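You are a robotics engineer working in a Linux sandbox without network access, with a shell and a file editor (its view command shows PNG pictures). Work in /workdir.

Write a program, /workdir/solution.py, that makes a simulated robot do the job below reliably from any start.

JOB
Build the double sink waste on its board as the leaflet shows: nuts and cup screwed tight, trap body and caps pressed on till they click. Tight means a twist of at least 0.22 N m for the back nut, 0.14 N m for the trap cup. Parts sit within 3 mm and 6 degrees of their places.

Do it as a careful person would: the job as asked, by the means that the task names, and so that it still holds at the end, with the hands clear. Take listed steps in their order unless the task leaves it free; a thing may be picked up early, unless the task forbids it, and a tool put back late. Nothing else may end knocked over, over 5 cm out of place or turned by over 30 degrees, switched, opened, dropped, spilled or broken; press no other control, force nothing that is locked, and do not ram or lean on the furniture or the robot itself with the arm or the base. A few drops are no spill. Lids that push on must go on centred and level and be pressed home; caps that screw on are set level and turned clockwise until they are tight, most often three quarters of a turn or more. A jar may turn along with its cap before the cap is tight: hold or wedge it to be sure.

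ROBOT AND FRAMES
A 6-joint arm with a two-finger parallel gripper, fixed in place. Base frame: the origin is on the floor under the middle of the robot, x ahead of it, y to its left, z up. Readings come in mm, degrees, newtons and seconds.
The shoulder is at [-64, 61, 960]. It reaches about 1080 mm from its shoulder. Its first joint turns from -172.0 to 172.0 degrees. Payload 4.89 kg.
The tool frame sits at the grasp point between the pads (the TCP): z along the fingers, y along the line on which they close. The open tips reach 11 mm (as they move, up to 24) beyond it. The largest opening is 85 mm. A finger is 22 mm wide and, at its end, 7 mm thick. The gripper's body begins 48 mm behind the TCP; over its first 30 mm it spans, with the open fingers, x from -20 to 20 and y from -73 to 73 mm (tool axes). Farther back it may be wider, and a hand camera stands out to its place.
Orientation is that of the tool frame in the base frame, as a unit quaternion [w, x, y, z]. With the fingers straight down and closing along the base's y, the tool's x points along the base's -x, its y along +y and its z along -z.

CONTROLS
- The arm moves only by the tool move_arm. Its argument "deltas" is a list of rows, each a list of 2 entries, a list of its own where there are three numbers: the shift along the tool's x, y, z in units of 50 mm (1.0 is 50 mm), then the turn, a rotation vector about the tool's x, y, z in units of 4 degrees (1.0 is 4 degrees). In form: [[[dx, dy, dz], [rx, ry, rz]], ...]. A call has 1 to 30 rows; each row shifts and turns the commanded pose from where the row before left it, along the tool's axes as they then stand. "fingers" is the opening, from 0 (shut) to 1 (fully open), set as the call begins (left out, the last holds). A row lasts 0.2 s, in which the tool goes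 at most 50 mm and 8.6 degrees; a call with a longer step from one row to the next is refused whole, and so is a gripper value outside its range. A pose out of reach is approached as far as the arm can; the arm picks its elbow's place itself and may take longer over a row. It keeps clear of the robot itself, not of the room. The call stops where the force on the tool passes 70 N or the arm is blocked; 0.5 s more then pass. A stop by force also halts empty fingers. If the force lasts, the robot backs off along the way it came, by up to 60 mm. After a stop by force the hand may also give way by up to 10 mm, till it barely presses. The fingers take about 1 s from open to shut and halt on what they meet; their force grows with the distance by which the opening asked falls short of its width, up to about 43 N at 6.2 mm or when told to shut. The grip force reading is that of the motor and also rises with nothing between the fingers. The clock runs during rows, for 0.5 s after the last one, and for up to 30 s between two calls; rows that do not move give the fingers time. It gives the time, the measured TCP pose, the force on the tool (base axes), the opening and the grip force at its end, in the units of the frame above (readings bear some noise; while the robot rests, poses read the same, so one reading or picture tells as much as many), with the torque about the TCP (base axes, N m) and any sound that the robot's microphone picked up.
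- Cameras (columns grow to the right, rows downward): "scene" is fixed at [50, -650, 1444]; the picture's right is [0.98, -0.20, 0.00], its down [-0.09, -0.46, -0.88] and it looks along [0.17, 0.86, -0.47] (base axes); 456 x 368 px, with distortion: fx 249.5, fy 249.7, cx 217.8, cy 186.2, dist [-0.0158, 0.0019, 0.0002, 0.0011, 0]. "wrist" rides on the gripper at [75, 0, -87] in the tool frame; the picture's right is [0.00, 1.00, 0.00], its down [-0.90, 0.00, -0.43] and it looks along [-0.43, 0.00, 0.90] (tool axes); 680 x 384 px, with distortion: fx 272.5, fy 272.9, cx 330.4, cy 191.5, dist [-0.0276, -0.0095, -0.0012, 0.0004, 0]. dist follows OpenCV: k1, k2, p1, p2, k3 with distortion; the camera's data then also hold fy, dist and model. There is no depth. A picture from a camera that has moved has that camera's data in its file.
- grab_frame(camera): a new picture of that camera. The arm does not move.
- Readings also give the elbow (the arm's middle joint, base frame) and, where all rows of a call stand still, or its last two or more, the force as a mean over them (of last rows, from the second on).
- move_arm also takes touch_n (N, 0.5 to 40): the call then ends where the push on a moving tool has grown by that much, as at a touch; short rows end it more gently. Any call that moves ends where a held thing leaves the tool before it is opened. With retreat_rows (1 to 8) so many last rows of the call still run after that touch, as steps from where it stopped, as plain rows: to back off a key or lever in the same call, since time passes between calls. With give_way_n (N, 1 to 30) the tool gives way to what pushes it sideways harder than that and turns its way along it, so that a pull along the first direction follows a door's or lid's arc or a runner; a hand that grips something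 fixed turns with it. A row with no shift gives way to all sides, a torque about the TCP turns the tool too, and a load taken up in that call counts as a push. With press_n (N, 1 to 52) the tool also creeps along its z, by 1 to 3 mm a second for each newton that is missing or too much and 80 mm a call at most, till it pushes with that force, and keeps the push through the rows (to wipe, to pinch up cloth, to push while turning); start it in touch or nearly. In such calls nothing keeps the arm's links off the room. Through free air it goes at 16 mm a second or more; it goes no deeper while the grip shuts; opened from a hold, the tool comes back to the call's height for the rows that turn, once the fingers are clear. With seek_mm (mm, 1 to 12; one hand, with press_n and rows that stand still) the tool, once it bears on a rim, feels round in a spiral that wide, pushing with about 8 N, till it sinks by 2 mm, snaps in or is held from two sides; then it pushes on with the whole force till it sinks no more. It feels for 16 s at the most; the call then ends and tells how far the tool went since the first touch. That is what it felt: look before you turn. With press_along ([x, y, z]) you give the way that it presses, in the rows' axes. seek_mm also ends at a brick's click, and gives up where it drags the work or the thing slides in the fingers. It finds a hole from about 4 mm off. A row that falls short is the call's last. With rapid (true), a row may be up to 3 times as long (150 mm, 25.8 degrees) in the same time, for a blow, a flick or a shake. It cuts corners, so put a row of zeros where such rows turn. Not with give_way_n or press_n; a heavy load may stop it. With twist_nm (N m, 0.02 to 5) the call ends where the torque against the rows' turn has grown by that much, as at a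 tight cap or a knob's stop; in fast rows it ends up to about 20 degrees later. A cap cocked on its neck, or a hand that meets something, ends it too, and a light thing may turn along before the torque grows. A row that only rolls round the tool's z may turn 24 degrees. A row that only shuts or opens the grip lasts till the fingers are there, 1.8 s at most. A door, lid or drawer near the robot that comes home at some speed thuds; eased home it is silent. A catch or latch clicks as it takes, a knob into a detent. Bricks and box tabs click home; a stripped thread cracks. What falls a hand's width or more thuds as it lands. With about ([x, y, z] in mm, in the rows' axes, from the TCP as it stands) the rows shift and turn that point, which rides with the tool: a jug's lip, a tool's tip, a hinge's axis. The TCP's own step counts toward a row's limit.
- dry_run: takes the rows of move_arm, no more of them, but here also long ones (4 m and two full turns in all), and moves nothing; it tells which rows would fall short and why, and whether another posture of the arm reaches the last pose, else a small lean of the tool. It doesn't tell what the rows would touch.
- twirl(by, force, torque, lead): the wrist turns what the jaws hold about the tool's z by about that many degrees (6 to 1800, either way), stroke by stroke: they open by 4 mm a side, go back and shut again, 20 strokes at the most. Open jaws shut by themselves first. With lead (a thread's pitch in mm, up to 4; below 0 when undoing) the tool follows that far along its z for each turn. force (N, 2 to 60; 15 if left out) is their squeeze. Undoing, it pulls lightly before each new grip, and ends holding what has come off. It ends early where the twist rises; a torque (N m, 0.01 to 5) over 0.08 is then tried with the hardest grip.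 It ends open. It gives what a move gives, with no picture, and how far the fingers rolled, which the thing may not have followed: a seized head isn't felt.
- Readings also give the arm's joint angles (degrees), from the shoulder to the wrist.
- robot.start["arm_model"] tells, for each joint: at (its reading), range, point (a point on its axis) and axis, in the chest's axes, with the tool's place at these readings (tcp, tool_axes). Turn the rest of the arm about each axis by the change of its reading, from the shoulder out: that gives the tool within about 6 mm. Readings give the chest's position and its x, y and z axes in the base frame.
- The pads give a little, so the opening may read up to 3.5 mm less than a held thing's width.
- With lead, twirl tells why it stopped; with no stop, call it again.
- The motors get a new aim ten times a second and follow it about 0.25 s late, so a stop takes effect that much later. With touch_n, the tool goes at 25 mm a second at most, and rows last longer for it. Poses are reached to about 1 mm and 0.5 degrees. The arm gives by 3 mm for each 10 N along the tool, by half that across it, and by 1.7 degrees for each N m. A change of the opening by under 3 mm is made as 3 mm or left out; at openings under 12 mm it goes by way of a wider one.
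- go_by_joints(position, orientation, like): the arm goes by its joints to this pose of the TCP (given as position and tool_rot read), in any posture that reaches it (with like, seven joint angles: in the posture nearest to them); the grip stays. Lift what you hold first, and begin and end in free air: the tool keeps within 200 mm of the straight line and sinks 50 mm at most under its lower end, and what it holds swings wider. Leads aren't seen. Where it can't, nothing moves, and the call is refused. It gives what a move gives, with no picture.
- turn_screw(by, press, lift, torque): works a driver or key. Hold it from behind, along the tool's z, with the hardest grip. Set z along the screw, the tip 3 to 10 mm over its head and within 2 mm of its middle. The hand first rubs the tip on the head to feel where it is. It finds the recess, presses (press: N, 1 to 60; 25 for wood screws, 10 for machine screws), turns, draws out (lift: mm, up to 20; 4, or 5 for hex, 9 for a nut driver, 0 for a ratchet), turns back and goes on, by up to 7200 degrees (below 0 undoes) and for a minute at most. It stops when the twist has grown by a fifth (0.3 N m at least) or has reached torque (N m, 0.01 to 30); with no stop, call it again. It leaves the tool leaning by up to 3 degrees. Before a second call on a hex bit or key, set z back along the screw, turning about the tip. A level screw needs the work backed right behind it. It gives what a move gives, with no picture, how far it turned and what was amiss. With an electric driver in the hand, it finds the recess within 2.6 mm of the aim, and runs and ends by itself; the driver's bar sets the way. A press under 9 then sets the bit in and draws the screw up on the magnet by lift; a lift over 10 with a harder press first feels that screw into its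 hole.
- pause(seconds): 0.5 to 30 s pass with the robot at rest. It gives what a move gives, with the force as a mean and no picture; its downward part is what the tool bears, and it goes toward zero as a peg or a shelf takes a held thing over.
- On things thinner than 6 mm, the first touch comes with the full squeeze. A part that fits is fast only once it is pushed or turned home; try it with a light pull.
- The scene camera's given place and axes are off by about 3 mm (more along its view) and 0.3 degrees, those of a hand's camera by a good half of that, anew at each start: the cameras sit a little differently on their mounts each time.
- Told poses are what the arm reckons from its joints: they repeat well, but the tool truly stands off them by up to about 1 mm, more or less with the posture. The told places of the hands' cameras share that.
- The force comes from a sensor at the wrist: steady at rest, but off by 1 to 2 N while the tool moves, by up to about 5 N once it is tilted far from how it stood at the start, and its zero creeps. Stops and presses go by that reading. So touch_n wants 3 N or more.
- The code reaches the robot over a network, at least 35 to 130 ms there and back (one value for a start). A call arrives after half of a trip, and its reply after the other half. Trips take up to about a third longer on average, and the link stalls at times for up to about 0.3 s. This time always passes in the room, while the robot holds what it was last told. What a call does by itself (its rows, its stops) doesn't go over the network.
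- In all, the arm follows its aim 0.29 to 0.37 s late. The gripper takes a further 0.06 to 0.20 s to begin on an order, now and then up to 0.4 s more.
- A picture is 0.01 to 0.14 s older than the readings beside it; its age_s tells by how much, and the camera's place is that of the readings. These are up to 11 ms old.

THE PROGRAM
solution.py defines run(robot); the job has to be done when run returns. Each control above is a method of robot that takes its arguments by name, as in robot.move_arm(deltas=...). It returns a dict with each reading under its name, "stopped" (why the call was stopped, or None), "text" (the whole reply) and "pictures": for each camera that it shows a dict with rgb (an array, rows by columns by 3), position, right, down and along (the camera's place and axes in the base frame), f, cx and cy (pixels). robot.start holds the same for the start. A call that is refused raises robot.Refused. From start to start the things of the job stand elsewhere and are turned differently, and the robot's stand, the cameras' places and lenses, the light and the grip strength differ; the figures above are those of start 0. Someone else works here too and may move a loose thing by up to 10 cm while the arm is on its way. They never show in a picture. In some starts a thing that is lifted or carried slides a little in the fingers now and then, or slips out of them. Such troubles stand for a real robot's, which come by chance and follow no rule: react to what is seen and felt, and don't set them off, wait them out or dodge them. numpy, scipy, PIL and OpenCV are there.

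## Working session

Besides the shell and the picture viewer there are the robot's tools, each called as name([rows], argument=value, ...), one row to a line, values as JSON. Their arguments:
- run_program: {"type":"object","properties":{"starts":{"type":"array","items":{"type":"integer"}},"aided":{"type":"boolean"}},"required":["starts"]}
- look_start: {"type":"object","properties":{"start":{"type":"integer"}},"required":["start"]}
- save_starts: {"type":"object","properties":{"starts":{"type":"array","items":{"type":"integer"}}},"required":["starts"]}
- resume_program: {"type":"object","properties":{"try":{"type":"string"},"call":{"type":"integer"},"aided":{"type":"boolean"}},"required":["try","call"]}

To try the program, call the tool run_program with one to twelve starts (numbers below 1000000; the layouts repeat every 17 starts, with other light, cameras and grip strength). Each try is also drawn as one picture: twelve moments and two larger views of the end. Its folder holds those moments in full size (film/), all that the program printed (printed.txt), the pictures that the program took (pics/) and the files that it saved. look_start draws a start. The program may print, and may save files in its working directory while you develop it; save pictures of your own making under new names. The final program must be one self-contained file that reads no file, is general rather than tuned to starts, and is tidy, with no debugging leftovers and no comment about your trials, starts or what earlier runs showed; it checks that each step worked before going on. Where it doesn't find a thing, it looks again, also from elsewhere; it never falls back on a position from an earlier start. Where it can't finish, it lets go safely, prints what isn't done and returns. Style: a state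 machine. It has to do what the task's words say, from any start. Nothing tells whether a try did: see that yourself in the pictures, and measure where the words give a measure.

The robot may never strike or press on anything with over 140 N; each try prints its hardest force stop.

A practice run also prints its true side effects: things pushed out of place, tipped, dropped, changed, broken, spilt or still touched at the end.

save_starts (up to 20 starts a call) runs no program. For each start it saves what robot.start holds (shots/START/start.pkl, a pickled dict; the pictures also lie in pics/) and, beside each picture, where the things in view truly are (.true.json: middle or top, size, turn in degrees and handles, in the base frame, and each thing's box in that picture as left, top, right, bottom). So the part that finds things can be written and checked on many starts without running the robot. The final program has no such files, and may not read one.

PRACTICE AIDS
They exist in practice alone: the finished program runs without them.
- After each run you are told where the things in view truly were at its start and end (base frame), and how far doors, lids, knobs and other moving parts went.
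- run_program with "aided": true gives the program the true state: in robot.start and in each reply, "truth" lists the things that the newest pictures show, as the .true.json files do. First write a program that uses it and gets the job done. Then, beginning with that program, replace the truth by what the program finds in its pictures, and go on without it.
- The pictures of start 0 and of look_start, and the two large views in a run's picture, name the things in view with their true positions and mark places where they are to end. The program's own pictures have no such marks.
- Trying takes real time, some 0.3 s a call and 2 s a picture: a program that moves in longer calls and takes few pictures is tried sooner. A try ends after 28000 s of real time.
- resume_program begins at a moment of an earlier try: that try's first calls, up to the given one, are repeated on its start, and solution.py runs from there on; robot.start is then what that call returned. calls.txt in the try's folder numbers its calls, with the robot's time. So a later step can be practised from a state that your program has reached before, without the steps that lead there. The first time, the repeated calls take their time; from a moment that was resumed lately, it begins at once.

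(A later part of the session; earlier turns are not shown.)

run_program(starts=[52,58,59,60,61,62,63,64,65,66,67], aided=true)

```text
start 52: the program ran to its end; ended at 742 s after 380 calls; force stops 0; side effects: none; picture: runs/033_start52/film.png
truly, at the start (base frame, mm): twin pipe middle [818.0, 317.0, 766.0], turned -84.0 degrees; gasket middle [705.0, 644.0, 724.0], turned -173.0 degrees; seal ring middle [568.0, 660.0, 724.0], turned 21.0 degrees; gasket middle [635.0, 87.0, 724.0], turned -167.0 degrees; seal ring middle [607.0, 176.0, 724.0], turned -151.0 degrees; dip tube middle [612.0, 249.0, 743.0], turned -147.0 degrees; back nut middle [686.0, 565.0, 727.0], turned -86.0 degrees; blanking cap middle [621.0, 426.0, 729.0], turned 112.0 degrees; back nut middle [774.0, 122.0, 727.0], turned -112.0 degrees; blanking cap middle [575.0, 535.0, 729.0], turned -18.0 degrees; trap body middle [818.0, 648.0, 754.0], turned 105.0 degrees; trap cup middle [831.0, 3.0, 744.0], turned 51.0 degrees
truly, at the end (base frame, mm): twin pipe middle [710.0, 349.0, 821.0], turned -90.0 degrees; gasket middle [710.0, 460.0, 746.0], turned -164.0 degrees; seal ring middle [710.0, 460.0, 771.0], turned 23.0 degrees; gasket middle [710.0, 240.0, 746.0], turned -169.0 degrees; seal ring middle [710.0, 240.0, 771.0], turned -152.0 degrees; dip tube middle [612.0, 249.0, 743.0], turned -147.0 degrees; back nut middle [710.0, 460.0, 757.0], turned -97.0 degrees; blanking cap middle [710.0, 281.0, 855.0], turned 112.0 degrees; back nut middle [710.0, 240.0, 757.0], turned -121.0 degrees; blanking cap middle [710.0, 417.0, 855.0], turned 22.0 degrees; trap body middle [724.0, 349.0, 880.0], turned -90.0 degrees; trap cup middle [831.0, 3.0,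 744.0], turned 51.0 degrees
check: the trap body is not home
choose: the trap body is not to be found
not done: trap body
not done: dip tube
not done: trap cup
calls 380 time 742.2 cpu 66

start 58: the program ran to its end; ended at 45 s after 25 calls; force stops 0; side effects: none; picture: runs/033_start58/film.png
truly, at the start (base frame, mm): twin pipe middle [865.0, 415.0, 766.0], turned -89.0 degrees; gasket middle [601.0, 541.0, 724.0], turned 38.0 degrees; seal ring middle [650.0, 725.0, 724.0], turned -164.0 degrees; gasket middle [692.0, 100.0, 724.0], turned 2.0 degrees; seal ring middle [581.0, 189.0, 724.0], turned -62.0 degrees; dip tube middle [877.0, -1.0, 743.0], turned 108.0 degrees; back nut middle [700.0, 586.0, 727.0], turned 155.0 degrees; blanking cap middle [630.0, 323.0, 729.0], turned -21.0 degrees; back nut middle [637.0, -20.0, 727.0], turned 132.0 degrees; blanking cap middle [634.0, 401.0, 729.0], turned 18.0 degrees; trap body middle [822.0, 671.0, 754.0], turned 94.0 degrees; trap cup middle [762.0, 9.0, 744.0], turned -97.0 degrees
truly, at the end (base frame, mm): twin pipe middle [865.0, 415.0, 766.0], turned -89.0 degrees; gasket middle [601.0, 541.0, 724.0], turned 38.0 degrees; seal ring middle [650.0, 725.0, 724.0], turned -164.0 degrees; gasket middle [692.0, 100.0, 724.0], turned 2.0 degrees; seal ring middle [581.0, 189.0, 724.0], turned -62.0 degrees; dip tube middle [877.0, -1.0, 743.0], turned 108.0 degrees; back nut middle [700.0, 586.0, 727.0], turned 155.0 degrees; blanking cap middle [630.0, 323.0, 729.0], turned -21.0 degrees; back nut middle [637.0, -20.0, 727.0], turned 132.0 degrees; blanking cap middle [634.0, 401.0, 729.0], turned 18.0 degrees; trap body middle [822.0, 671.0, 754.0], turned 94.0 degrees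; trap cup middle [762.0, 9.0, 744.0], turned -97.0 degrees; leaflet middle [1034.0, 350.0, 853.0], turned -90.0 degrees
find_board: the arm did not get through: out of reach
not done: gasket
not done: gasket
not done: back nut
not done: back nut
not done: seal ring
not done: seal ring
not done: twin pipe
not done: blanking cap
not done: blanking cap
not done: trap body
not done: dip tube
not done: trap cup
calls 25 time 45.2 cpu 3

start 59: the program ran to its end; ended at 782 s after 393 calls; force stops 0; side effects: none; picture: runs/033_start59/film.png
truly, at the start (base frame, mm): twin pipe middle [828.0, 265.0, 766.0], turned -83.0 degrees; gasket middle [578.0, 360.0, 724.0], turned -150.0 degrees; seal ring middle [623.0, 512.0, 724.0], turned 21.0 degrees; gasket middle [776.0, -63.0, 724.0], turned 60.0 degrees; seal ring middle [593.0, 201.0, 724.0], turned 158.0 degrees; dip tube middle [750.0, 64.0, 743.0], turned -121.0 degrees; back nut middle [749.0, 522.0, 727.0], turned 105.0 degrees; blanking cap middle [527.0, 156.0, 729.0], turned 71.0 degrees; back nut middle [829.0, 37.0, 727.0], turned -18.0 degrees; blanking cap middle [581.0, 100.0, 729.0], turned -35.0 degrees; trap body middle [724.0, 653.0, 754.0], turned 127.0 degrees; trap cup middle [572.0, -10.0, 744.0], turned -113.0 degrees
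truly, at the end (base frame, mm): twin pipe middle [710.0, 300.0, 821.0], turned -90.0 degrees; gasket middle [710.0, 190.0, 746.0], turned -151.0 degrees; gasket middle [710.0, 410.0, 746.0], turned 52.0 degrees; back nut middle [710.0, 410.0, 757.0], turned 93.0 degrees; blanking cap middle [710.0, 232.0, 855.0], turned 71.0 degrees; back nut middle [710.0, 190.0, 757.0], turned -27.0 degrees; blanking cap middle [710.0, 368.0, 855.0], turned -35.0 degrees; trap body middle [725.0, 299.0, 880.0], turned -91.0 degrees; trap cup middle [710.0, 300.0, 927.0], turned -113.0 degrees; leaflet middle [984.0, 300.0, 853.0], turned -90.0 degrees
calls 393 time 782.1 cpu 42

start 60: the program ran to its end; ended at 893 s after 468 calls; force stops 0; side effects: none; picture: runs/033_start60/film.png
truly, at the start (base frame, mm): twin pipe middle [587.0, -568.0, 766.0], turned -138.0 degrees; gasket middle [719.0, -189.0, 724.0], turned -47.0 degrees; seal ring middle [443.0, -388.0, 724.0], turned -149.0 degrees; gasket middle [294.0, -503.0, 724.0], turned 144.0 degrees; seal ring middle [238.0, -766.0, 724.0], turned 20.0 degrees; dip tube middle [237.0, -593.0, 743.0], turned -168.0 degrees; back nut middle [771.0, -402.0, 727.0], turned 36.0 degrees; blanking cap middle [388.0, -474.0, 729.0], turned -30.0 degrees; back nut middle [140.0, -718.0, 727.0], turned -28.0 degrees; blanking cap middle [568.0, -245.0, 729.0], turned 48.0 degrees; trap body middle [621.0, -346.0, 754.0], turned -158.0 degrees; trap cup middle [402.0, -740.0, 744.0], turned 135.0 degrees
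truly, at the end (base frame, mm): twin pipe middle [502.0, -502.0, 821.0], turned -135.0 degrees; back nut middle [580.0, -424.0, 757.0], turned 26.0 degrees; blanking cap middle [551.0, -455.0, 856.0], turned -31.0 degrees; back nut middle [424.0, -580.0, 757.0], turned -39.0 degrees; blanking cap middle [454.0, -550.0, 855.0], turned 48.0 degrees; trap body middle [512.0, -513.0, 880.0], turned -136.0 degrees; trap cup middle [502.0, -502.0, 927.0], turned 138.0 degrees; leaflet middle [645.0, -737.0, 853.0], turned -134.0 degrees
put_on: the part slipped out of the fingers
put_on: the part slipped out of the fingers
calls 468 time 893.1 cpu 55

start 61: the program ran to its end; ended at 885 s after 433 calls; force stops 0; side effects: none; picture: runs/033_start61/film.png
truly, at the start (base frame, mm): twin pipe middle [835.0, 399.0, 766.0], turned 95.0 degrees; gasket middle [717.0, 782.0, 724.0], turned 92.0 degrees; seal ring middle [560.0, 650.0, 724.0], turned -116.0 degrees; gasket middle [583.0, 545.0, 724.0], turned -131.0 degrees; seal ring middle [717.0, 118.0, 724.0], turned -171.0 degrees; dip tube middle [629.0, 102.0, 743.0], turned 95.0 degrees; back nut middle [721.0, 648.0, 727.0], turned -179.0 degrees; blanking cap middle [574.0, 423.0, 729.0], turned -4.0 degrees; back nut middle [552.0, 57.0, 727.0], turned -95.0 degrees; blanking cap middle [610.0, 335.0, 729.0], turned -14.0 degrees; trap body middle [869.0, 677.0, 754.0], turned 115.0 degrees; trap cup middle [840.0, 174.0, 744.0], turned -173.0 degrees
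truly, at the end (base frame, mm): twin pipe middle [710.0, 400.0, 821.0], turned 90.0 degrees; gasket middle [710.0, 290.0, 746.0], turned 59.0 degrees; seal ring middle [710.0, 510.0, 771.0], turned -116.0 degrees; gasket middle [710.0, 510.0, 746.0], turned -126.0 degrees; back nut middle [710.0, 510.0, 757.0], turned 150.0 degrees; blanking cap middle [710.0, 468.0, 855.0], turned -5.0 degrees; back nut middle [710.0, 290.0, 757.0], turned -105.0 degrees; blanking cap middle [710.0, 332.0, 855.0], turned -14.0 degrees; trap body middle [724.0, 400.0, 880.0], turned -89.0 degrees; trap cup middle [710.0, 400.0, 927.0], turned -173.0 degrees; leaflet middle [984.0, 400.0, 853.0], turned -90.0 degrees
calls 433 time 884.5 cpu 46

start 62: the program ran to its end; ended at 839 s after 422 calls; force stops 0; side effects: none; picture: runs/033_start62/film.png
truly, at the start (base frame, mm): twin pipe middle [879.0, 242.0, 766.0], turned -85.0 degrees; gasket middle [674.0, 620.0, 724.0], turned 97.0 degrees; seal ring middle [580.0, 433.0, 724.0], turned -46.0 degrees; gasket middle [701.0, -33.0, 724.0], turned 8.0 degrees; seal ring middle [622.0, -39.0, 724.0], turned -12.0 degrees; dip tube middle [719.0, -161.0, 743.0], turned 31.0 degrees; back nut middle [790.0, 456.0, 727.0], turned 66.0 degrees; blanking cap middle [674.0, 125.0, 729.0], turned 176.0 degrees; back nut middle [632.0, 284.0, 727.0], turned -39.0 degrees; blanking cap middle [791.0, -63.0, 729.0], turned 175.0 degrees; trap body middle [930.0, 589.0, 754.0], turned 45.0 degrees; trap cup middle [890.0, 52.0, 744.0], turned -172.0 degrees
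truly, at the end (base frame, mm): twin pipe middle [760.0, 250.0, 821.0], turned -90.0 degrees; gasket middle [760.0, 360.0, 746.0], turned 97.0 degrees; seal ring middle [760.0, 360.0, 771.0], turned -45.0 degrees; back nut middle [760.0, 360.0, 757.0], turned 58.0 degrees; blanking cap middle [760.0, 182.0, 855.0], turned 175.0 degrees; back nut middle [760.0, 140.0, 757.0], turned -52.0 degrees; blanking cap middle [760.0, 318.0, 855.0], turned 175.0 degrees; trap body middle [775.0, 250.0, 880.0], turned -90.0 degrees; trap cup middle [760.0, 250.0, 927.0], turned -172.0 degrees; leaflet middle [1034.0, 250.0, 853.0], turned -90.0 degrees
put_on: the part slipped out of the fingers
calls 422 time 838.9 cpu 50

start 63: the program ran to its end; ended at 45 s after 25 calls; force stops 0; side effects: none; picture: runs/033_start63/film.png
truly, at the start (base frame, mm): twin pipe middle [880.0, 390.0, 766.0], turned -85.0 degrees; gasket middle [624.0, 359.0, 724.0], turned 157.0 degrees; seal ring middle [878.0, 586.0, 724.0], turned -107.0 degrees; gasket middle [763.0, 160.0, 724.0], turned 59.0 degrees; seal ring middle [645.0, 224.0, 724.0], turned 32.0 degrees; dip tube middle [837.0, 163.0, 743.0], turned -76.0 degrees; back nut middle [793.0, 706.0, 727.0], turned -37.0 degrees; blanking cap middle [673.0, 445.0, 729.0], turned 178.0 degrees; back nut middle [841.0, -24.0, 727.0], turned 174.0 degrees; blanking cap middle [629.0, 519.0, 729.0], turned -37.0 degrees; trap body middle [678.0, 750.0, 754.0], turned -30.0 degrees; trap cup middle [645.0, 88.0, 744.0], turned 173.0 degrees
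truly, at the end (base frame, mm): twin pipe middle [880.0, 390.0, 766.0], turned -85.0 degrees; gasket middle [624.0, 359.0, 724.0], turned 157.0 degrees; seal ring middle [878.0, 586.0, 724.0], turned -107.0 degrees; gasket middle [763.0, 160.0, 724.0], turned 59.0 degrees; seal ring middle [645.0, 224.0, 724.0], turned 32.0 degrees; dip tube middle [837.0, 163.0, 743.0], turned -76.0 degrees; back nut middle [793.0, 706.0, 727.0], turned -37.0 degrees; blanking cap middle [673.0, 445.0, 729.0], turned 178.0 degrees; back nut middle [841.0, -24.0, 727.0], turned 174.0 degrees; blanking cap middle [629.0, 519.0, 729.0], turned -37.0 degrees; trap body middle [678.0, 750.0, 754.0], turned -30.0 degrees; trap cup middle [645.0, 88.0, 744.0], turned 173.0 degrees; leaflet middle [1034.0, 400.0, 853.0], turned -90.0 degrees
find_board: the arm did not get through: out of reach
not done: gasket
not done: gasket
not done: back nut
not done: back nut
not done: seal ring
not done: seal ring
not done: twin pipe
not done: blanking cap
not done: blanking cap
not done: trap body
not done: dip tube
not done: trap cup
calls 25 time 44.8 cpu 3

start 64: the program ran to its end; ended at 737 s after 383 calls; force stops 0; side effects: none; picture: runs/033_start64/film.png
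truly, at the start (base frame, mm): twin pipe middle [734.0, 405.0, 766.0], turned -84.0 degrees; gasket middle [572.0, 647.0, 724.0], turned -38.0 degrees; seal ring middle [622.0, 513.0, 724.0], turned -176.0 degrees; gasket middle [547.0, 418.0, 724.0], turned 97.0 degrees; seal ring middle [527.0, 282.0, 724.0], turned -153.0 degrees; dip tube middle [650.0, -23.0, 743.0], turned 110.0 degrees; back nut middle [743.0, 631.0, 727.0], turned 32.0 degrees; blanking cap middle [492.0, 353.0, 729.0], turned -80.0 degrees; back nut middle [748.0, -111.0, 727.0], turned -171.0 degrees; blanking cap middle [715.0, 0.0, 729.0], turned -66.0 degrees; trap body middle [532.0, 522.0, 754.0], turned 157.0 degrees; trap cup middle [772.0, 202.0, 744.0], turned -162.0 degrees
truly, at the end (base frame, mm): twin pipe middle [660.0, 300.0, 821.0], turned -90.0 degrees; back nut middle [660.0, 410.0, 757.0], turned 20.0 degrees; blanking cap middle [660.0, 232.0, 855.0], turned -80.0 degrees; back nut middle [660.0, 190.0, 757.0], turned -179.0 degrees; blanking cap middle [660.0, 368.0, 855.0], turned -66.0 degrees; trap body middle [675.0, 300.0, 880.0], turned -90.0 degrees; trap cup middle [660.0, 300.0, 934.0], turned -162.0 degrees; leaflet middle [931.0, 272.0, 853.0], turned -90.0 degrees
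screw: row 1 steps farther than a row can; nothing moved
not done: trap cup
calls 383 time 737.4 cpu 52

start 65: the program ran to its end; ended at 799 s after 396 calls; force stops 0; side effects: none; picture: runs/033_start65/film.png
truly, at the start (base frame, mm): twin pipe middle [823.0, 225.0, 766.0], turned -91.0 degrees; gasket middle [597.0, 373.0, 724.0], turned 19.0 degrees; seal ring middle [571.0, 556.0, 724.0], turned -116.0 degrees; gasket middle [588.0, 219.0, 724.0], turned -21.0 degrees; seal ring middle [576.0, 64.0, 724.0], turned 11.0 degrees; dip tube middle [772.0, -100.0, 743.0], turned 49.0 degrees; back nut middle [804.0, 423.0, 727.0], turned 175.0 degrees; blanking cap middle [722.0, 426.0, 729.0], turned 108.0 degrees; back nut middle [799.0, -174.0, 727.0], turned 120.0 degrees; blanking cap middle [640.0, -146.0, 729.0], turned 64.0 degrees; trap body middle [789.0, 553.0, 754.0], turned -11.0 degrees; trap cup middle [779.0, -15.0, 744.0], turned 20.0 degrees
truly, at the end (base frame, mm): twin pipe middle [710.0, 200.0, 821.0], turned -90.0 degrees; gasket middle [710.0, 310.0, 746.0], turned 24.0 degrees; seal ring middle [710.0, 310.0, 771.0], turned -116.0 degrees; gasket middle [710.0, 90.0, 746.0], turned -26.0 degrees; back nut middle [710.0, 310.0, 757.0], turned 164.0 degrees; blanking cap middle [710.0, 268.0, 855.0], turned 107.0 degrees; back nut middle [710.0, 90.0, 757.0], turned 111.0 degrees; blanking cap middle [710.0, 132.0, 855.0], turned 63.0 degrees; trap body middle [724.0, 200.0, 880.0], turned -90.0 degrees; trap cup middle [710.0, 200.0, 927.0], turned 20.0 degrees; leaflet middle [975.0, 277.0, 853.0], turned -91.0 degrees
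put_on: the part slipped out of the fingers
calls 396 time 798.6 cpu 43

start 66: the program ran to its end; ended at 1676 s after 813 calls; force stops 0; side effects: none; picture: runs/033_start66/film.png
truly, at the start (base frame, mm): twin pipe middle [757.0, 284.0, 766.0], turned -90.0 degrees; gasket middle [682.0, 593.0, 724.0], turned 120.0 degrees; seal ring middle [601.0, 663.0, 724.0], turned 1.0 degrees; gasket middle [521.0, 201.0, 724.0], turned -128.0 degrees; seal ring middle [569.0, -28.0, 724.0], turned 53.0 degrees; dip tube middle [708.0, -34.0, 743.0], turned 6.0 degrees; back nut middle [531.0, 409.0, 727.0], turned 18.0 degrees; blanking cap middle [482.0, 495.0, 729.0], turned 82.0 degrees; back nut middle [816.0, -2.0, 727.0], turned -17.0 degrees; blanking cap middle [555.0, 549.0, 729.0], turned 129.0 degrees; trap body middle [823.0, 558.0, 754.0], turned 9.0 degrees; trap cup middle [543.0, 108.0, 744.0], turned -14.0 degrees
truly, at the end (base frame, mm): twin pipe middle [660.0, 301.0, 821.0], turned -90.0 degrees; gasket middle [660.0, 410.0, 746.0], turned 113.0 degrees; seal ring middle [660.0, 410.0, 771.0], turned 0.0 degrees; gasket middle [660.0, 190.0, 746.0], turned -130.0 degrees; seal ring middle [660.0, 190.0, 771.0], turned 51.0 degrees; back nut middle [660.0, 190.0, 757.0], turned 7.0 degrees; blanking cap middle [660.0, 233.0, 855.0], turned 136.0 degrees; back nut middle [660.0, 410.0, 757.0], turned -25.0 degrees; blanking cap middle [555.0, 555.0, 729.0], turned 125.0 degrees; trap body middle [533.0, 748.0, 754.0], turned 30.0 degrees; trap cup middle [543.0, 108.0, 744.0], turned -14.0 degrees
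check: the blanking cap is not home
search: the arm did not get through: stopped in row 3: the force on the tool changed by as much as was asked; the commanded pose now lies on the row's line, as far along as the tool got
search: the arm did not get through: stopped in row 5: the force on the tool changed by as much as was asked; the commanded pose now lies on the row's line, as far along as the tool got
put_on: the blanking cap does not go on
put_on: the blanking cap does not go on
put_on: the blanking cap does not go on
put_on: the blanking cap does not go on
put_on: the blanking cap does not go on
put_on: the blanking cap does not go on
put_on: the blanking cap does not go on
put_on: the blanking cap does not go on
not done: blanking cap
not done: blanking cap
not done: trap body
not done: dip tube
not done: trap cup
calls 813 time 1675.8 cpu 69

start 67: the program ran to its end; ended at 830 s after 422 calls; force stops 0; side effects: none; picture: runs/033_start67/film.png
truly, at the start (base frame, mm): twin pipe middle [818.0, 306.0, 766.0], turned -86.0 degrees; gasket middle [564.0, 406.0, 724.0], turned -167.0 degrees; seal ring middle [743.0, 564.0, 724.0], turned -178.0 degrees; gasket middle [795.0, 58.0, 724.0], turned 121.0 degrees; seal ring middle [892.0, 37.0, 724.0], turned 174.0 degrees; dip tube middle [572.0, 26.0, 743.0], turned 143.0 degrees; back nut middle [827.0, 637.0, 727.0], turned -108.0 degrees; blanking cap middle [641.0, 452.0, 729.0], turned -12.0 degrees; back nut middle [603.0, 107.0, 727.0], turned 163.0 degrees; blanking cap middle [602.0, 194.0, 729.0], turned 111.0 degrees; trap body middle [638.0, 522.0, 754.0], turned -98.0 degrees; trap cup middle [697.0, 73.0, 744.0], turned 121.0 degrees
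truly, at the end (base frame, mm): twin pipe middle [710.0, 300.0, 821.0], turned -90.0 degrees; gasket middle [710.0, 190.0, 746.0], turned -157.0 degrees; seal ring middle [710.0, 410.0, 771.0], turned -177.0 degrees; gasket middle [711.0, 410.0, 746.0], turned 125.0 degrees; seal ring middle [710.0, 190.0, 771.0], turned 175.0 degrees; dip tube middle [572.0, 26.0, 743.0], turned 143.0 degrees; back nut middle [710.0, 410.0, 757.0], turned -118.0 degrees; blanking cap middle [641.0, 452.0, 729.0], turned -12.0 degrees; back nut middle [710.0, 190.0, 757.0], turned 153.0 degrees; blanking cap middle [710.0, 232.0, 856.0], turned 110.0 degrees; trap body middle [638.0, 522.0, 754.0], turned -98.0 degrees; trap cup middle [697.0, 73.0, 744.0], turned 121.0 degrees; leaflet middle [982.0, 312.0, 853.0], turned -90.0 degrees
pick: the fingers met something on their way down to the blanking cap
pick: the fingers met something on their way down to the blanking cap
pick: the fingers met something on their way down to the blanking cap
pick: the fingers met something on their way down to the blanking cap
pick: the fingers met something on their way down to the blanking cap
pick: the fingers met something on their way down to the blanking cap
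pick: the fingers met something on their way down to the blanking cap
pick: the fingers met something on their way down to the blanking cap
pick: the fingers met something on their way down to the blanking cap
pick: the fingers met something on their way down to the blanking cap
pick: the fingers met something on their way down to the blanking cap
not done: blanking cap
not done: trap body
not done: dip tube
not done: trap cup
calls 422 time 829.6 cpu 49
```

```bash
cd /workdir; echo 52; grep -n -A62 "== put_on trap body" runs/033_start52/trace.txt | cut -c1-185; echo 58; tail -8 runs/033_start58/trace.txt | cut -c1-200; echo 64;  tail -22 runs/033_start64/trace.txt | cut -c1-185
```

```text
52
475:== put_on trap body [903.1  64.6 719.8]
476- 312  625.2 n5  [903.5, 64.9, 966.1] y14.9 l0.4 F [-1.2  0.7 -1. ] Mz 0.01 g 50.0   
477- 313  629.9 n20 [709.5, 350.0, 966.7] y-142.7 l0.3 F [-1.2  0.5 -0.6] Mz 0.0 g 50.0   
478- 314  630.9 n2  [709.7, 349.9, 956.0] y-142.6 l0.3 F [-1.3  0.4 -1. ] Mz 0.01 g 50.0   
479- 315 PIC 53 [723.0, 350.0, 910.0] z[876.0, 944.0] tilt 0 yaw -90.0
480-   INHAND trap body tool xyz [-1.  -0.5 -0.2] tilt 0 yaw -0.2
481- 316  634.2 n12 [709.8, 350.3, 927.5] y-143.2 l0.3 F [-1.   0.9  0.5] Mz 0.01 g 50.0 {'touch_n': 5} row 12: TOUCH 
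482-   lower slack [-0.14, -0.06, 0.8] err [0.28, 0.47, 4.2] True
483- 317  635.7 n2  [709.9, 350.3, 927.5] y-143.2 l0.3 F [-1.   0.6 -0.1] Mz 0.01 g 60.7 {'gap': 61.0}  
484- 318  636.7 n2  [709.4, 349.8, 948.6] y-143.2 l0.3 F [-2.4  1.1 -0.5] Mz -0.01 g 60.7   
485-== square_outlet trap body [903.1  64.6 719.8]
486- 319  641.0 n18 [709.2, 350.2, 971.7] y0.1 l0.2 F [-1.3  1.  -1.1] Mz 0.02 g 84.7 {'gap': 85.0}  
487- 320 PIC 54 [724.0, 349.0, 881.0] z[847.0, 915.0] tilt 0 yaw -90.0
488-   fit trap body [708.8 349.5 846.5] yaw -0.5 share 0.81
489-== check trap body [903.1  64.6 719.8]
490- 321  644.1 n1  [709.2, 350.2, 971.6] y0.0 l0.1 F [-1.3  0.9 -1.1] Mz 0.02 g 39.2 {'gap': 39}  
491- 322  646.1 n7  [709.8, 349.9, 941.7] y-0.0 l0.1 F [-1.1  1.   0.2] Mz 0.0 g 39.2 {'touch_n': 5}  
492-   lower slack [0.2, -0.06, 0.34] err [0.34, -0.23, -0.09] False
493- 323  647.7 n6  [709.5, 350.2, 938.4] y0.0 l0.1 F [-1.5  0.1 -0.3] Mz 0.02 g 39.2 {'touch_n': 4} row 5: TOUCH 
494-   lower slack [-0.11, 0.13, 0.35] err [0.04, 0.07, 6.61] True
495- 324  651.0 n10 [710.2, 350.2, 933.9] y0.0 l0.3 F [-3.8 -0.6 27.5] Mz 0.0 g 52.5 {'press_n': 32.0}  {'heard': 'snap'}
496-   -> feel_top 910.92 
497- 325  651.9 n2  [709.1, 350.3, 942.6] y0.0 l0.1 F [-0.8  0.2 -0.7] Mz -0.01 g 38.9  row 2: the held thing left the tool 
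498- 326  652.8 n1  [710.2, 350.0, 949.0] y0.0 l0.2 F [-2.   0.4  0.1] Mz 0.0 g 38.9   
499-!! Setback the trap body is not home
500-== recover trap body [903.1  64.6 719.8]
501- 327  654.3 n2  [709.4, 350.4, 949.1] y-0.0 l0.2 F [-1.9  0.3  0.3] Mz 0.0 g 62.9 {'gap': 63.0}  
502- 328  655.1 n1  [709.1, 350.2, 958.9] y-0.0 l0.2 F [-1.3  0.3 -0.6] Mz 0.0 g 62.9   
503-== choose trap body [903.1  64.6 719.8]
504-== search  
505- 329  656.8 n4  [709.6, 350.1, 959.3] y-31.8 l0.2 F [-0.9  0.8  0. ] Mz 0.02 g 85.1 {'gap': 85.0}  
506- 330  657.8 n1  [709.7, 350.1, 949.8] y-31.6 l0.2 F [-1.7  0.4 -0.3] Mz 0.01 g 85.1 {'touch_n': 10}  
507- 331 PIC 55 
508- 332  661.6 n15 [709.7, 350.3, 949.8] y88.4 l0.2 F [-1.   0.4 -0.1] Mz 0.01 g 85.1 {'gap': 85.0}  
509- 333 PIC 56 
510- 334  665.5 n2  [709.8, 350.3, 1014.9] y88.2 l0.2 F [-0.9  0.4 -0.6] Mz 0.0 g 85.1   
511- 335  668.7 n12 [579.6, -16.0, 1015.2] y-1.7 l0.0 F [-1.2  0.8  1. ] Mz -0.01 g 85.1 {'gap': 85.0}  
512- 336  669.6 n1  [579.7, -15.7, 1015.1] y-1.6 l0.1 F [-1.   0.7  1.1] Mz -0.01 g 85.1   
513- 337 PIC 57 
514- 338  671.5 n6  [517.6, 247.3, 1015.3] y28.4 l0.2 F [-1.1  0.3  0.1] Mz 0.01 g 85.1   
515- 339 PIC 58 
516- 340  674.4 n6  [333.9, 441.7, 1015.8] y58.3 l0.1 F [-0.9  0.2 -0.1] Mz 0.02 g 85.1   
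517- 341 PIC 59 
518- 342  677.2 n6  [503.7, 641.3, 1015.9] y55.4 l9.9 F [-0.4  0.9  0. ] Mz -0.01 g 85.1   
519- 343 PIC 60 
520- 344  679.3 n6  [680.6, 472.9, 1014.8] y37.3 l9.8 F [-1.3  0.7  0.1] Mz -0.01 g 85.1   
521- 345 PIC 61 
522- 346  681.2 n6  [796.6, 257.7, 1015.2] y19.3 l9.9 F [-1.   0.2  0.4] Mz -0.02 g 85.1   
523- 347 PIC 62 
524- 348  684.1 n6  [840.3, 19.9, 1014.9] y1.4 l10.0 F [-1.   1.   0.3] Mz -0.01 g 85.1   
525- 349 PIC 63 
526- 350  695.2 n6  [576.3, 55.9, 1014.5] y6.3 l0.1 F [-1.1  0.7 -0.8] Mz 0.01 g 85.1 {'gap': 85.0}  
527- 351  696.1 n1  [576.3, 55.9, 1014.5] y6.3 l0.1 F [-0.9  0.9 -0.7] Mz 0.01 g 85.1   
528- 352 PIC 64 
529- 353  698.2 n6  [478.3, 306.9, 1014.7] y36.3 l0.2 F [-0.5  0.2  0. ] Mz 0.0 g 85.1   
530- 354 PIC 65 
531- 355  700.2 n6  [268.0, 475.5, 1014.4] y66.4 l0.2 F [-1.1  0.   0. ] Mz 0.0 g 85.1   
532- 356 PIC 66 
533- 357  702.2 n6  [409.6, 696.3, 1014.5] y63.2 l9.8 F [-0.9  0.3  0.1] Mz -0.01 g 85.1   
534- 358 PIC 67 
535- 359  705.0 n6  [607.2, 554.8, 1014.5] y45.4 l10.1 F [-1.1  0.7 -0.5] Mz -0.02 g 85.1   
536- 360 PIC 68 
537- 361  707.1 n6  [752.2, 357.6, 1014.2] y27.4 l10.0 F [-0.8  0.6  0.2] Mz -0.01 g 85.1   
58
   lower slack [0.34, -0.37, 0.07] err [0.07, -0.64, -0.67] False
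  23   42.0 n15 [761.0, 459.8, 818.3] y88.7 l0.2 F [-0.2  0.1  1. ] Mz 0.0 g 26.0 {'touch_n': 4} row 12: TOUCH 
   lower slack [0.21, 0.22, 0.59] err [0.47, -0.64, 11.23] True
   -> feel_top 794.01 
  24   44.2 n7  [759.7, 460.1, 1093.9] y88.9 l0.3 F [ 0.  -0.4  0.4] Mz -0.01 g 85.2 {'gap': 85.0}  {'out of reach, approached as far as the arm can': 'row 7 (row 7: joint 3 at its end (1 is at the sh
!! Setback the arm did not get through: out of reach
== finish  
  25   45.2 n1  [753.0, 455.4, 1092.9] y88.9 l0.2 F [ 0.3 -0.3  0.4] Mz 0.0 g 85.2   
64
   -> locate 0.43 [771.6 202.4 719.2]
 371  719.6 n1  [772.1, 202.4, 800.0] y125.3 l0.3 F [1.  0.5 0.5] Mz -0.02 g 72.3   
 372  721.9 n8  [771.9, 202.5, 763.6] y125.3 l0.3 F [1.  0.1 0.4] Mz -0.01 g 72.3 {'touch_n': 6.0}  
   lower slack [-0.36, -0.04, -0.23] err [0.25, 0.15, -0.11] False
 373 PIC 63 [772.0, 202.0, 744.0] z[720.0, 769.0] tilt 0 yaw -162.0
   fit trap cup [771.8 202.4 719.2] yaw -0.0 share 0.81
   -> locate 0.19 [771.8 202.4 719.2]
 374  723.8 n2  [771.9, 202.3, 764.4] y125.7 l0.3 F [1.2 0.2 1.6] Mz 0.01 g 57.9 {'gap': 0}  
 375  724.9 n2  [771.5, 202.6, 789.5] y125.7 l0.3 F [ 0.8  0.2 -0.8] Mz -0.02 g 57.9   
== put_on trap cup [772.  202.5 719.2]
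 376  727.2 n8  [771.2, 202.7, 1004.6] y125.7 l0.3 F [ 1.3 -0.2 -0.5] Mz -0.01 g 57.9   
 377  728.9 n5  [659.0, 300.1, 1004.4] y125.7 l0.4 F [ 1.1  0.4 -0.4] Mz -0.02 g 57.9   
 378  730.2 n3  [658.9, 300.0, 994.9] y125.7 l0.3 F [0.7 0.4 0.1] Mz -0.01 g 57.9   
 379 PIC 64 [659.0, 300.0, 975.0] z[951.0, 1000.0] tilt 0 yaw -162.0
   INHAND trap cup tool xyz [ 0.2  0.1 -0.8] tilt 0 yaw 
 380  734.6 n17 [660.0, 300.8, 953.5] y125.7 l0.1 F [1.  0.1 1.4] Mz 0.0 g 57.9 {'touch_n': 5} row 17: TOUCH 
   lower slack [0.33, 0.3, -0.4] err [0.68, 0.42, 4.1] True
== screw trap cup [772.  202.5 719.2]
 381  736.1 n2  [660.0, 300.8, 953.6] y125.7 l0.1 F [0.7 0.1 0.6] Mz 0.0 g 70.1 {'gap': 69.3}  
 382  736.1 n3  [660.0, 300.8, 953.6] y125.7 l0.1 F [0.7 0.1 0.6] Mz 0.0 g 70.1   
== finish trap cup [772.  202.5 719.2]
 383  737.4 n3  [658.9, 300.2, 1059.7] y125.7 l0.1 F [ 1.2  0.2 -0.1] Mz -0.02 g 70.1   
```

```bash
cd /workdir && echo 66; grep -n -m1 -A42 "== put_on blanking cap" runs/033_start66/trace.txt | cut -c1-185; echo 67; grep -n -m1 -B9 "fingers met" runs/033_start67/trace.txt | cut -c1-185; for s in 60 62 65; do echo slip $s; grep -B3 "Slipped" runs/033_start$s/trace.txt | cut -c1-150; grep -A22 "Slipped" runs/033_start$s/trace.txt | grep -E "PIC.*tilt|== pick" | head -5| cut -c1-170; done
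```

```text
66
433:== put_on blanking cap [481.9 494.4 720. ]
434- 298  592.5 n5  [480.9, 494.3, 908.3] y47.6 l0.3 F [ 0.  -0.1 -0.7] Mz -0.02 g 26.9   
435- 299  595.4 n11 [659.9, 231.4, 908.0] y87.7 l0.1 F [-0.6  0.6 -0.4] Mz 0.0 g 26.9   
436- 300  596.5 n2  [660.0, 231.5, 899.0] y87.7 l0.1 F [ 0.1 -0.3  0.1] Mz 0.01 g 26.9   
437- 301 PIC 56 [660.0, 232.0, 879.0] z[870.0, 888.0] tilt 0 yaw 123.0 | [555.0, 549.0, 729.0] z[720.0, 738.0] tilt 0 yaw 129.0
438-   INHAND blanking cap tool xyz [0.3 0.1 0.4] tilt 0 yaw 
439- 302  599.6 n11 [659.4, 231.5, 876.1] y87.7 l0.1 F [ 0.1 -0.2  0.9] Mz 0.01 g 26.9 {'touch_n': 5} row 11: TOUCH 
440-   lower slack [-0.5, -0.3, -0.32] err [0.03, 0.38, 4.5] True
441- 303  600.9 n2  [659.4, 231.5, 876.1] y87.7 l0.1 F [-0.1 -0.3  0.5] Mz 0.01 g 38.2 {'gap': 38.5}  
442- 304  602.0 n2  [659.2, 231.5, 901.8] y87.7 l0.3 F [ 0.2 -0.2 -0.6] Mz -0.01 g 38.2   
443-== check blanking cap [481.9 494.4 720. ]
444- 305  603.6 n1  [659.1, 232.4, 901.5] y87.7 l0.1 F [ 0.1  0.2 -0.2] Mz -0.01 g 13.3 {'gap': 13}  
445- 306  604.7 n2  [660.1, 231.3, 894.2] y87.7 l0.1 F [ 0.5 -0.3  0.5] Mz 0.0 g 13.3 {'touch_n': 5}  
446-   lower slack [0.31, -0.42, 0.43] err [0.62, -0.58, 0.36] False
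447- 307  606.4 n6  [659.6, 232.6, 889.8] y87.2 l0.3 F [ 0.4 -0.5  0.9] Mz 0.01 g 13.3 {'touch_n': 4} row 6: TOUCH 
448-   lower slack [-0.25, 0.13, 0.06] err [0.12, 0.72, 5.96] True
449- 308  609.9 n10 [660.0, 232.5, 885.2] y87.2 l0.2 F [-2.8 -0.9 18.6] Mz 0.0 g 25.0 {'press_n': 22.0}  {'heard': 'snap'}
450-   -> feel_top 860.37 
451- 309  610.9 n2  [659.4, 232.5, 902.6] y87.2 l0.3 F [ 0.2  0.  -0.3] Mz -0.01 g 10.1  row 2: the held thing left the tool 
452- 310  611.8 n1  [659.8, 231.5, 900.4] y87.2 l0.3 F [-0.1 -0.1 -0.3] Mz 0.0 g 12.9   
453-!! Setback the blanking cap is not home
454-== recover blanking cap [481.9 494.4 720. ]
455- 311  613.3 n2  [659.8, 231.5, 900.4] y87.8 l0.3 F [ 0.2 -0.1 -0.1] Mz 0.0 g 41.0 {'gap': 40.5}  
456- 312  614.3 n1  [659.8, 231.7, 910.0] y87.8 l0.3 F [ 0.1 -0.1 -0.7] Mz -0.02 g 41.0   
457-== choose blanking cap [481.9 494.4 720. ]
458-== search  
459- 313  615.7 n1  [659.8, 231.4, 950.1] y87.8 l0.3 F [ 0.2 -0.3 -0.6] Mz -0.01 g 41.0   
460- 314  619.6 n16 [659.8, 231.5, 950.1] y-39.0 l0.3 F [-0.1  0.1 -0.2] Mz 0.0 g 84.6 {'gap': 85.0}  
461- 315 PIC 57 
462- 316  623.7 n16 [659.9, 231.8, 950.2] y81.2 l0.1 F [0.  0.2 0. ] Mz -0.01 g 84.6 {'gap': 85.0}  
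463- 317 PIC 58 
464- 318  627.9 n15 [700.1, 147.9, 950.2] y-32.2 l0.1 F [ 0.  -0.1 -0.2] Mz 0.0 g 84.6 {'gap': 85.0}  
465- 319  633.0 n12 [699.8, 148.2, 838.4] y-32.0 l0.1 F [ 0.4 -0.4  0. ] Mz 0.01 g 84.6 {'touch_n': 10}  
466- 320 PIC 59 
467- 321  634.1 n1  [699.7, 148.1, 866.7] y-32.0 l0.2 F [ 0.  -0.1 -0.3] Mz -0.01 g 84.6   
468- 322  637.3 n12 [699.7, 148.0, 866.7] y58.0 l0.1 F [ 0.3 -0.2  0. ] Mz -0.01 g 84.6 {'gap': 85.0}  
469- 323  639.1 n3  [700.0, 148.1, 838.2] y57.9 l0.1 F [ 0.2 -0.4  0.5] Mz 0.0 g 84.6 {'touch_n': 10}  
470- 324 PIC 60 
471-   fit blanking cap [699.  148.2 720. ] yaw -0.0 share 0.38
472- 325  640.3 n1  [699.1, 147.7, 867.2] y57.9 l0.3 F [0.2 0.1 0. ] Mz -0.01 g 84.6   
473- 326  643.5 n12 [619.9, 147.2, 867.1] y-30.1 l0.3 F [ 0.9 -0.5 -0.3] Mz 0.0 g 84.6 {'gap': 85.0}  
474- 327  645.3 n3  [620.4, 148.0, 838.9] y-30.0 l0.3 F [-0.3 -0.6  1.3] Mz 0.03 g 84.6 {'touch_n': 10}  
475- 328 PIC 61 
67
446-== pick blanking cap [640.2 452.8 719.7]
447- 297  569.5 n9  [640.3, 453.2, 902.7] y-32.5 l0.2 F [ 0.  -0.2  0. ] Mz 0.01 g 40.8 {'gap': 40.5}  
448- 298  574.9 n12 [640.4, 452.8, 784.4] y-32.6 l0.2 F [-0.2 -0.3 -0.4] Mz 0.02 g 40.8 {'touch_n': 10}  
449- 299 PIC 46 [641.0, 452.0, 729.0] z[720.0, 738.0] tilt 0 yaw -12.0 | [710.0, 232.0, 856.0] z[847.0, 865.0] tilt 0 yaw 110.0
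450-   fit blanking cap [641.  453.1 719.7] yaw -0.0 share 0.67
451-   -> locate 0.78 [641.  453.1 719.7]
452- 300  575.9 n1  [641.9, 453.5, 774.2] y-32.6 l0.2 F [ 0.1 -0.4  0.4] Mz 0.01 g 40.8   
453- 301  577.7 n6  [640.4, 453.4, 759.8] y-32.5 l0.2 F [ 0.1 -1.  -0.4] Mz 0.0 g 40.8 {'touch_n': 6.0} row 6: TOUCH 
454-   lower slack [-0.75, -0.33, -0.22] err [-0.56, 0.31, 11.87] True
455:!! Setback the fingers met something on their way down to the blanking cap
slip 60
== put_on gasket [ 293.9 -502.6  719.6]
  79  148.9 n3  [317.0, -493.7, 841.6] y-69.1 l0.1 F [ 0.  -0.2  0.1] Mz -0.03 g 8.5   
  80  150.3 n6  [400.7, -543.7, 841.3] y-69.1 l0.3 F [0.  0.2 0.7] Mz -0.02 g 0.0  row 4: the held thing left the tool {'heard': 'thud'}
!! Slipped the part slipped out of the fingers
--
 280  539.4 n2  [585.6, -567.7, 842.0] y-47.9 l0.3 F [ 0.1 -0.2 -1.3] Mz -0.04 g 38.9   
== put_on twin pipe [ 585.6 -567.5  719.6]
 281  540.6 n3  [585.3, -567.7, 912.1] y-47.9 l0.3 F [0.3 0.4 0.1] Mz -0.05 g 4.8  row 3: the held thing left the tool 
!! Slipped the part slipped out of the fingers
== pick gasket [ 338.  -523.2  719.6]
  90 PIC 30 [719.0, -189.0, 724.0] z[720.0, 728.0] tilt 0 yaw -47.0 | [339.0, -524.0, 724.0] z[720.0, 728.0] tilt 0 yaw 137.0
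  93 PIC 31 [719.0, -189.0, 724.0] z[720.0, 728.0] tilt 0 yaw -47.0 | [339.0, -524.0, 724.0] z[720.0, 728.0] tilt 0 yaw 137.0
== pick twin pipe [ 590.2 -551.1  719.6]
 291 PIC 52 [592.0, -551.0, 766.0] z[720.0, 812.0] tilt 0 yaw -140.0
slip 62
== put_on trap body [699.6 490.6 719.5]
 306  599.2 n5  [699.8, 490.6, 966.9] y37.7 l0.2 F [ 0.6  0.4 -1.5] Mz -0.02 g 49.9   
 307  600.5 n18 [711.5, 445.7, 966.9] y12.1 l0.4 F [-0.4  0.1 -1.3] Mz -0.01 g 27.3  row 4: the held thing left the tool {'heard': 'thud'}
!! Slipped the part slipped out of the fingers
== pick trap body [705.5 464.8 719.5]
 322 PIC 57 [701.0, 478.0, 754.0] z[720.0, 788.0] tilt 0 yaw 20.0
slip 65
== put_on seal ring [576.8  63.6 719. ]
 186  403.1 n3  [575.5, 64.1, 837.2] y1.9 l0.3 F [ 0.2  0.5 -0.2] Mz -0.02 g 51.9   
 187  404.5 n5  [680.7, 84.0, 837.6] y1.9 l0.1 F [0.6 0.7 0. ] Mz -0.01 g 12.5  row 4: the held thing left the tool {'heard': 'thud'}
!! Slipped the part slipped out of the fingers
== pick seal ring [624.2  72.7 719. ]
 197 PIC 34 [571.0, 556.0, 724.0] z[720.0, 728.0] tilt 0 yaw -116.0 | [624.0, 73.0, 724.0] z[720.0, 728.0] tilt 0 yaw -8.0
 200 PIC 35 [571.0, 556.0, 724.0] z[720.0, 728.0] tilt 0 yaw -116.0 | [624.0, 73.0, 724.0] z[720.0, 728.0] tilt 0 yaw -8.0
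```

```bash
cd /workdir && for r in runs/032_start5[14567] runs/033_start*; do echo $r; grep -E "press_n': (2[0-9]|3[0-9]|4[0-9])" $r/trace.txt | sed -E 's/.*\] y([-0-9.]+) l[0-9.]+ F \[.* ([-0-9.]+) *\] Mz [-0-9.]+ g ([0-9.]+) \{.press_n.: ([0-9.]{2,4})[0-9]*\}(.*)/ \4:F\2 g\3\5/; s/\{.heard.: .snap.\}/SNAP/' | tr -s ' ' | tr '\n' '|'; echo; done; grep -A14 "== check blanking" runs/033_start67/trace.txt | cut -c1-170;  grep -A28 -m1 "== check blanking" runs/033_start60/trace.txt | cut -c1-170
```

```text
runs/032_start51
 20.0:F17.5 g28.8 | 22.0:F19. g13.2 SNAP| 22.0:F18.6 g13.7 SNAP| 32.0:F26.6 g37.2 SNAP|
runs/032_start54
 20.0:F17.4 g28.3 | 22.0:F18.6 g12.2 SNAP| 22.0:F18.6 g13.6 SNAP| 32.0:F28. g39.9 SNAP|
runs/032_start55
 20.0:F17.7 g28.8 | 22.0:F19.3 g13.7 | 24.2:F21.3 g14.0 | 26.4:F23.1 g14.0 | 22.0:F19. g13.7 SNAP| 32.0:F27.4 g36.7 SNAP|
runs/032_start56
 20.0:F18.2 g28.5 | 22.0:F19.4 g13.5 SNAP| 22.0:F19. g12.8 SNAP| 32.0:F27. g38.5 SNAP|
runs/032_start57
 20.0:F18.1 g28.5 | 22.0:F19.4 g12.7 SNAP| 22.0:F18.8 g13.6 SNAP| 32.0:F26.7 g38.4 SNAP|
runs/033_start52
 20.0:F17.7 g28.5 | 22.0:F19.1 g12.9 SNAP| 22.0:F18.9 g13.3 SNAP| 32.0:F27.5 g52.5 SNAP|
runs/033_start58

runs/033_start59
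 20.0:F17.9 g28.4 | 22.0:F18.7 g13.2 SNAP| 22.0:F18.4 g13.6 SNAP| 32.0:F26.3 g38.0 SNAP|
runs/033_start60
 20.0:F17.8 g28.8 | 22.0:F18.8 g13.1 SNAP| 22.0:F19.5 g12.9 | 24.2:F21.3 g13.6 | 26.4:F23.1 g13.6 | 32.0:F26.9 g38.0 SNAP|
runs/033_start61
 20.0:F17.9 g28.5 | 22.0:F18.6 g12.8 SNAP| 22.0:F18.5 g12.5 SNAP| 32.0:F27.9 g48.5 SNAP|
runs/033_start62
 20.0:F18. g28.8 | 22.0:F18.8 g13.6 SNAP| 22.0:F18.8 g13.6 SNAP| 32.0:F26.5 g37.6 SNAP|
runs/033_start63

runs/033_start64
 20.0:F17.8 g28.5 | 22.0:F19.1 g12.8 SNAP| 22.0:F18.8 g12.5 SNAP| 32.0:F26.7 g38.1 SNAP|
runs/033_start65
 20.0:F17.9 g28.5 | 22.0:F19.2 g12.9 | 24.2:F21.1 g13.3 | 26.4:F23.1 g13.3 | 22.0:F18.8 g12.9 SNAP| 32.0:F27.7 g33.1 SNAP|
runs/033_start66
 20.0:F17.6 g28.5 | 22.0:F18.6 g25.0 SNAP|
runs/033_start67
 20.0:F17.6 g28.6 | 22.0:F19.2 g12.9 | 24.2:F21. g13.3 | 26.4:F22.8 g13.6 |
== check blanking cap [603.  194.4 719.7]
 282  542.4 n1  [710.6, 232.8, 901.2] y16.6 l0.1 F [ 0.  -0.3 -0.2] Mz -0.02 g 12.9 {'gap': 13}  
 283  543.5 n2  [710.5, 232.8, 894.3] y16.6 l0.1 F [-0.2 -0.4 -0.1] Mz 0.01 g 12.9 {'touch_n': 5}  
   lower slack [-0.14, 0.13, 0.64] err [0.07, -0.16, 0.76] False
 284  545.0 n6  [711.0, 233.5, 889.8] y16.6 l0.1 F [ 0.3 -0.8  0.5] Mz 0.01 g 12.9 {'touch_n': 4} row 5: TOUCH 
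   lower slack [-0.17, 0.23, -0.09] err [0.57, 0.54, 6.26] True
 285  547.7 n10 [711.0, 233.6, 889.4] y16.7 l0.3 F [-2.  -1.4 19.2] Mz 0.01 g 12.9 {'press_n': 22.0}  
   -> feel_top 864.57 
 286  548.8 n2  [710.4, 233.5, 902.4] y16.7 l0.3 F [ 0.3 -0.8 -0.1] Mz -0.01 g 12.9   
 287  551.0 n8  [710.4, 232.7, 902.3] y-43.4 l0.3 F [-0.1 -1.1  0.1] Mz 0.0 g 12.9 {'gap': 13}  
 288  552.3 n3  [710.6, 232.9, 893.5] y-43.3 l0.3 F [-0.1  0.   0.1] Mz 0.01 g 12.9 {'touch_n': 5}  
   lower slack [0.02, 0.21, 0.08] err [0.17, -0.06, -0.04] False
 289  554.0 n6  [710.2, 233.0, 889.9] y-43.3 l0.3 F [ 0.4 -0.6  0.9] Mz 0.02 g 12.9 {'touch_n': 4} row 6: TOUCH 
   lower slack [-0.12, 0.22, 0.1] err [-0.23, 0.04, 6.36] True
 290  556.7 n10 [710.7, 233.1, 889.4] y-43.2 l0.2 F [-3.2 -1.  21. ] Mz 0.03 g 13.3 {'press_n': 24.200000000000003}  
== check blanking cap [ 567.7 -245.9  719.6]
 324  612.0 n1  [452.8, -549.9, 900.2] y-29.8 l0.3 F [-0.1  0.  -0.9] Mz -0.04 g 12.4 {'gap': 13}  
 325  613.2 n2  [453.5, -550.3, 893.9] y-29.8 l0.2 F [0.2 0.2 0.5] Mz -0.02 g 12.4 {'touch_n': 5}  
   lower slack [0.12, -0.1, 0.43] err [0.55, -0.28, 0.46] False
 326  614.9 n6  [452.8, -550.0, 889.5] y-29.8 l0.2 F [0.6 0.1 1.2] Mz -0.03 g 12.4 {'touch_n': 4} row 6: TOUCH 
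   lower slack [-0.34, 0.14, -0.02] err [-0.15, 0.02, 6.06] True
 327  617.6 n10 [452.9, -550.3, 887.9] y-29.7 l0.5 F [-0.5  3.1 18.8] Mz -0.02 g 13.1 {'press_n': 22.0}  {'heard': 'snap'}
   -> feel_top 863.07 
 328  618.8 n2  [452.4, -549.5, 901.5] y-29.7 l0.1 F [ 0.3 -0.1 -0.5] Mz -0.03 g 12.4   
== choose blanking cap [ 567.7 -245.9  719.6]
== pick blanking cap [ 386.3 -473.7  719.6]
 329  620.5 n4  [386.1, -473.2, 901.7] y-58.8 l0.3 F [0.8 0.1 0.3] Mz -0.03 g 40.5 {'gap': 40.5}  
 330  626.0 n12 [386.7, -473.5, 782.5] y-58.7 l0.3 F [0.3 0.2 0.4] Mz 0.01 g 40.5 {'touch_n': 10}  
 331 PIC 58 [388.0, -474.0, 729.0] z[720.0, 738.0] tilt 0 yaw -30.0 | [454.0, -550.0, 855.0] z[846.0, 864.0] tilt 0 yaw 48.0
   fit blanking cap [ 387.  -474.4  719.6] yaw -0.0 share 0.90
   -> locate 0.89 [ 387.  -474.4  719.6]
 332  627.1 n1  [387.4, -474.0, 773.1] y-58.7 l0.3 F [0.1 0.2 0.3] Mz -0.02 g 40.5   
 333  629.0 n6  [386.1, -474.6, 747.7] y-59.2 l0.2 F [0.3 0.4 0.3] Mz -0.01 g 40.5 {'touch_n': 6.0}  
   lower slack [-0.36, -0.3, 0.58] err [-0.85, -0.22, -0.13] False
 334 PIC 59 [388.0, -474.0, 729.0] z[720.0, 738.0] tilt 0 yaw -30.0 | [454.0, -550.0, 855.0] z[846.0, 864.0] tilt 0 yaw 48.0
   fit blanking cap [ 386.9 -474.3  719.6] yaw -0.0 share 0.95
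   -> locate 0.08 [ 386.9 -474.3  719.6]
 335  630.6 n2  [387.1, -475.2, 747.7] y-59.2 l0.2 F [0.2 0.4 0.5] Mz -0.02 g 26.5 {'gap': 0}  
 336  631.7 n2  [386.8, -474.9, 771.3] y-59.2 l0.2 F [ 0.4  0.1 -0.2] Mz -0.03 g 26.5   
== put_on blanking cap [ 386.7 -474.4  719.6]
 337  633.5 n5  [386.3, -474.7, 907.0] y-59.2 l0.2 F [ 0.3  0.  -0.9] Mz -0.04 g 26.5   
 338  635.4 n6  [549.4, -455.0, 907.6] y-59.2 l0.2 F [-0.1  0.3 -0.5] Mz -0.02 g 26.5   
 339  636.5 n2  [549.2, -455.1, 897.5] y-59.2 l0.2 F [0.5 0.1 0.2] Mz -0.01 g 26.5   
 340 PIC 60 [550.0, -454.0, 879.0] z[870.0, 888.0] tilt 0 yaw -30.0 | [454.0, -550.0, 855.0] z[846.0, 864.0] tilt 0 yaw 48.0
```

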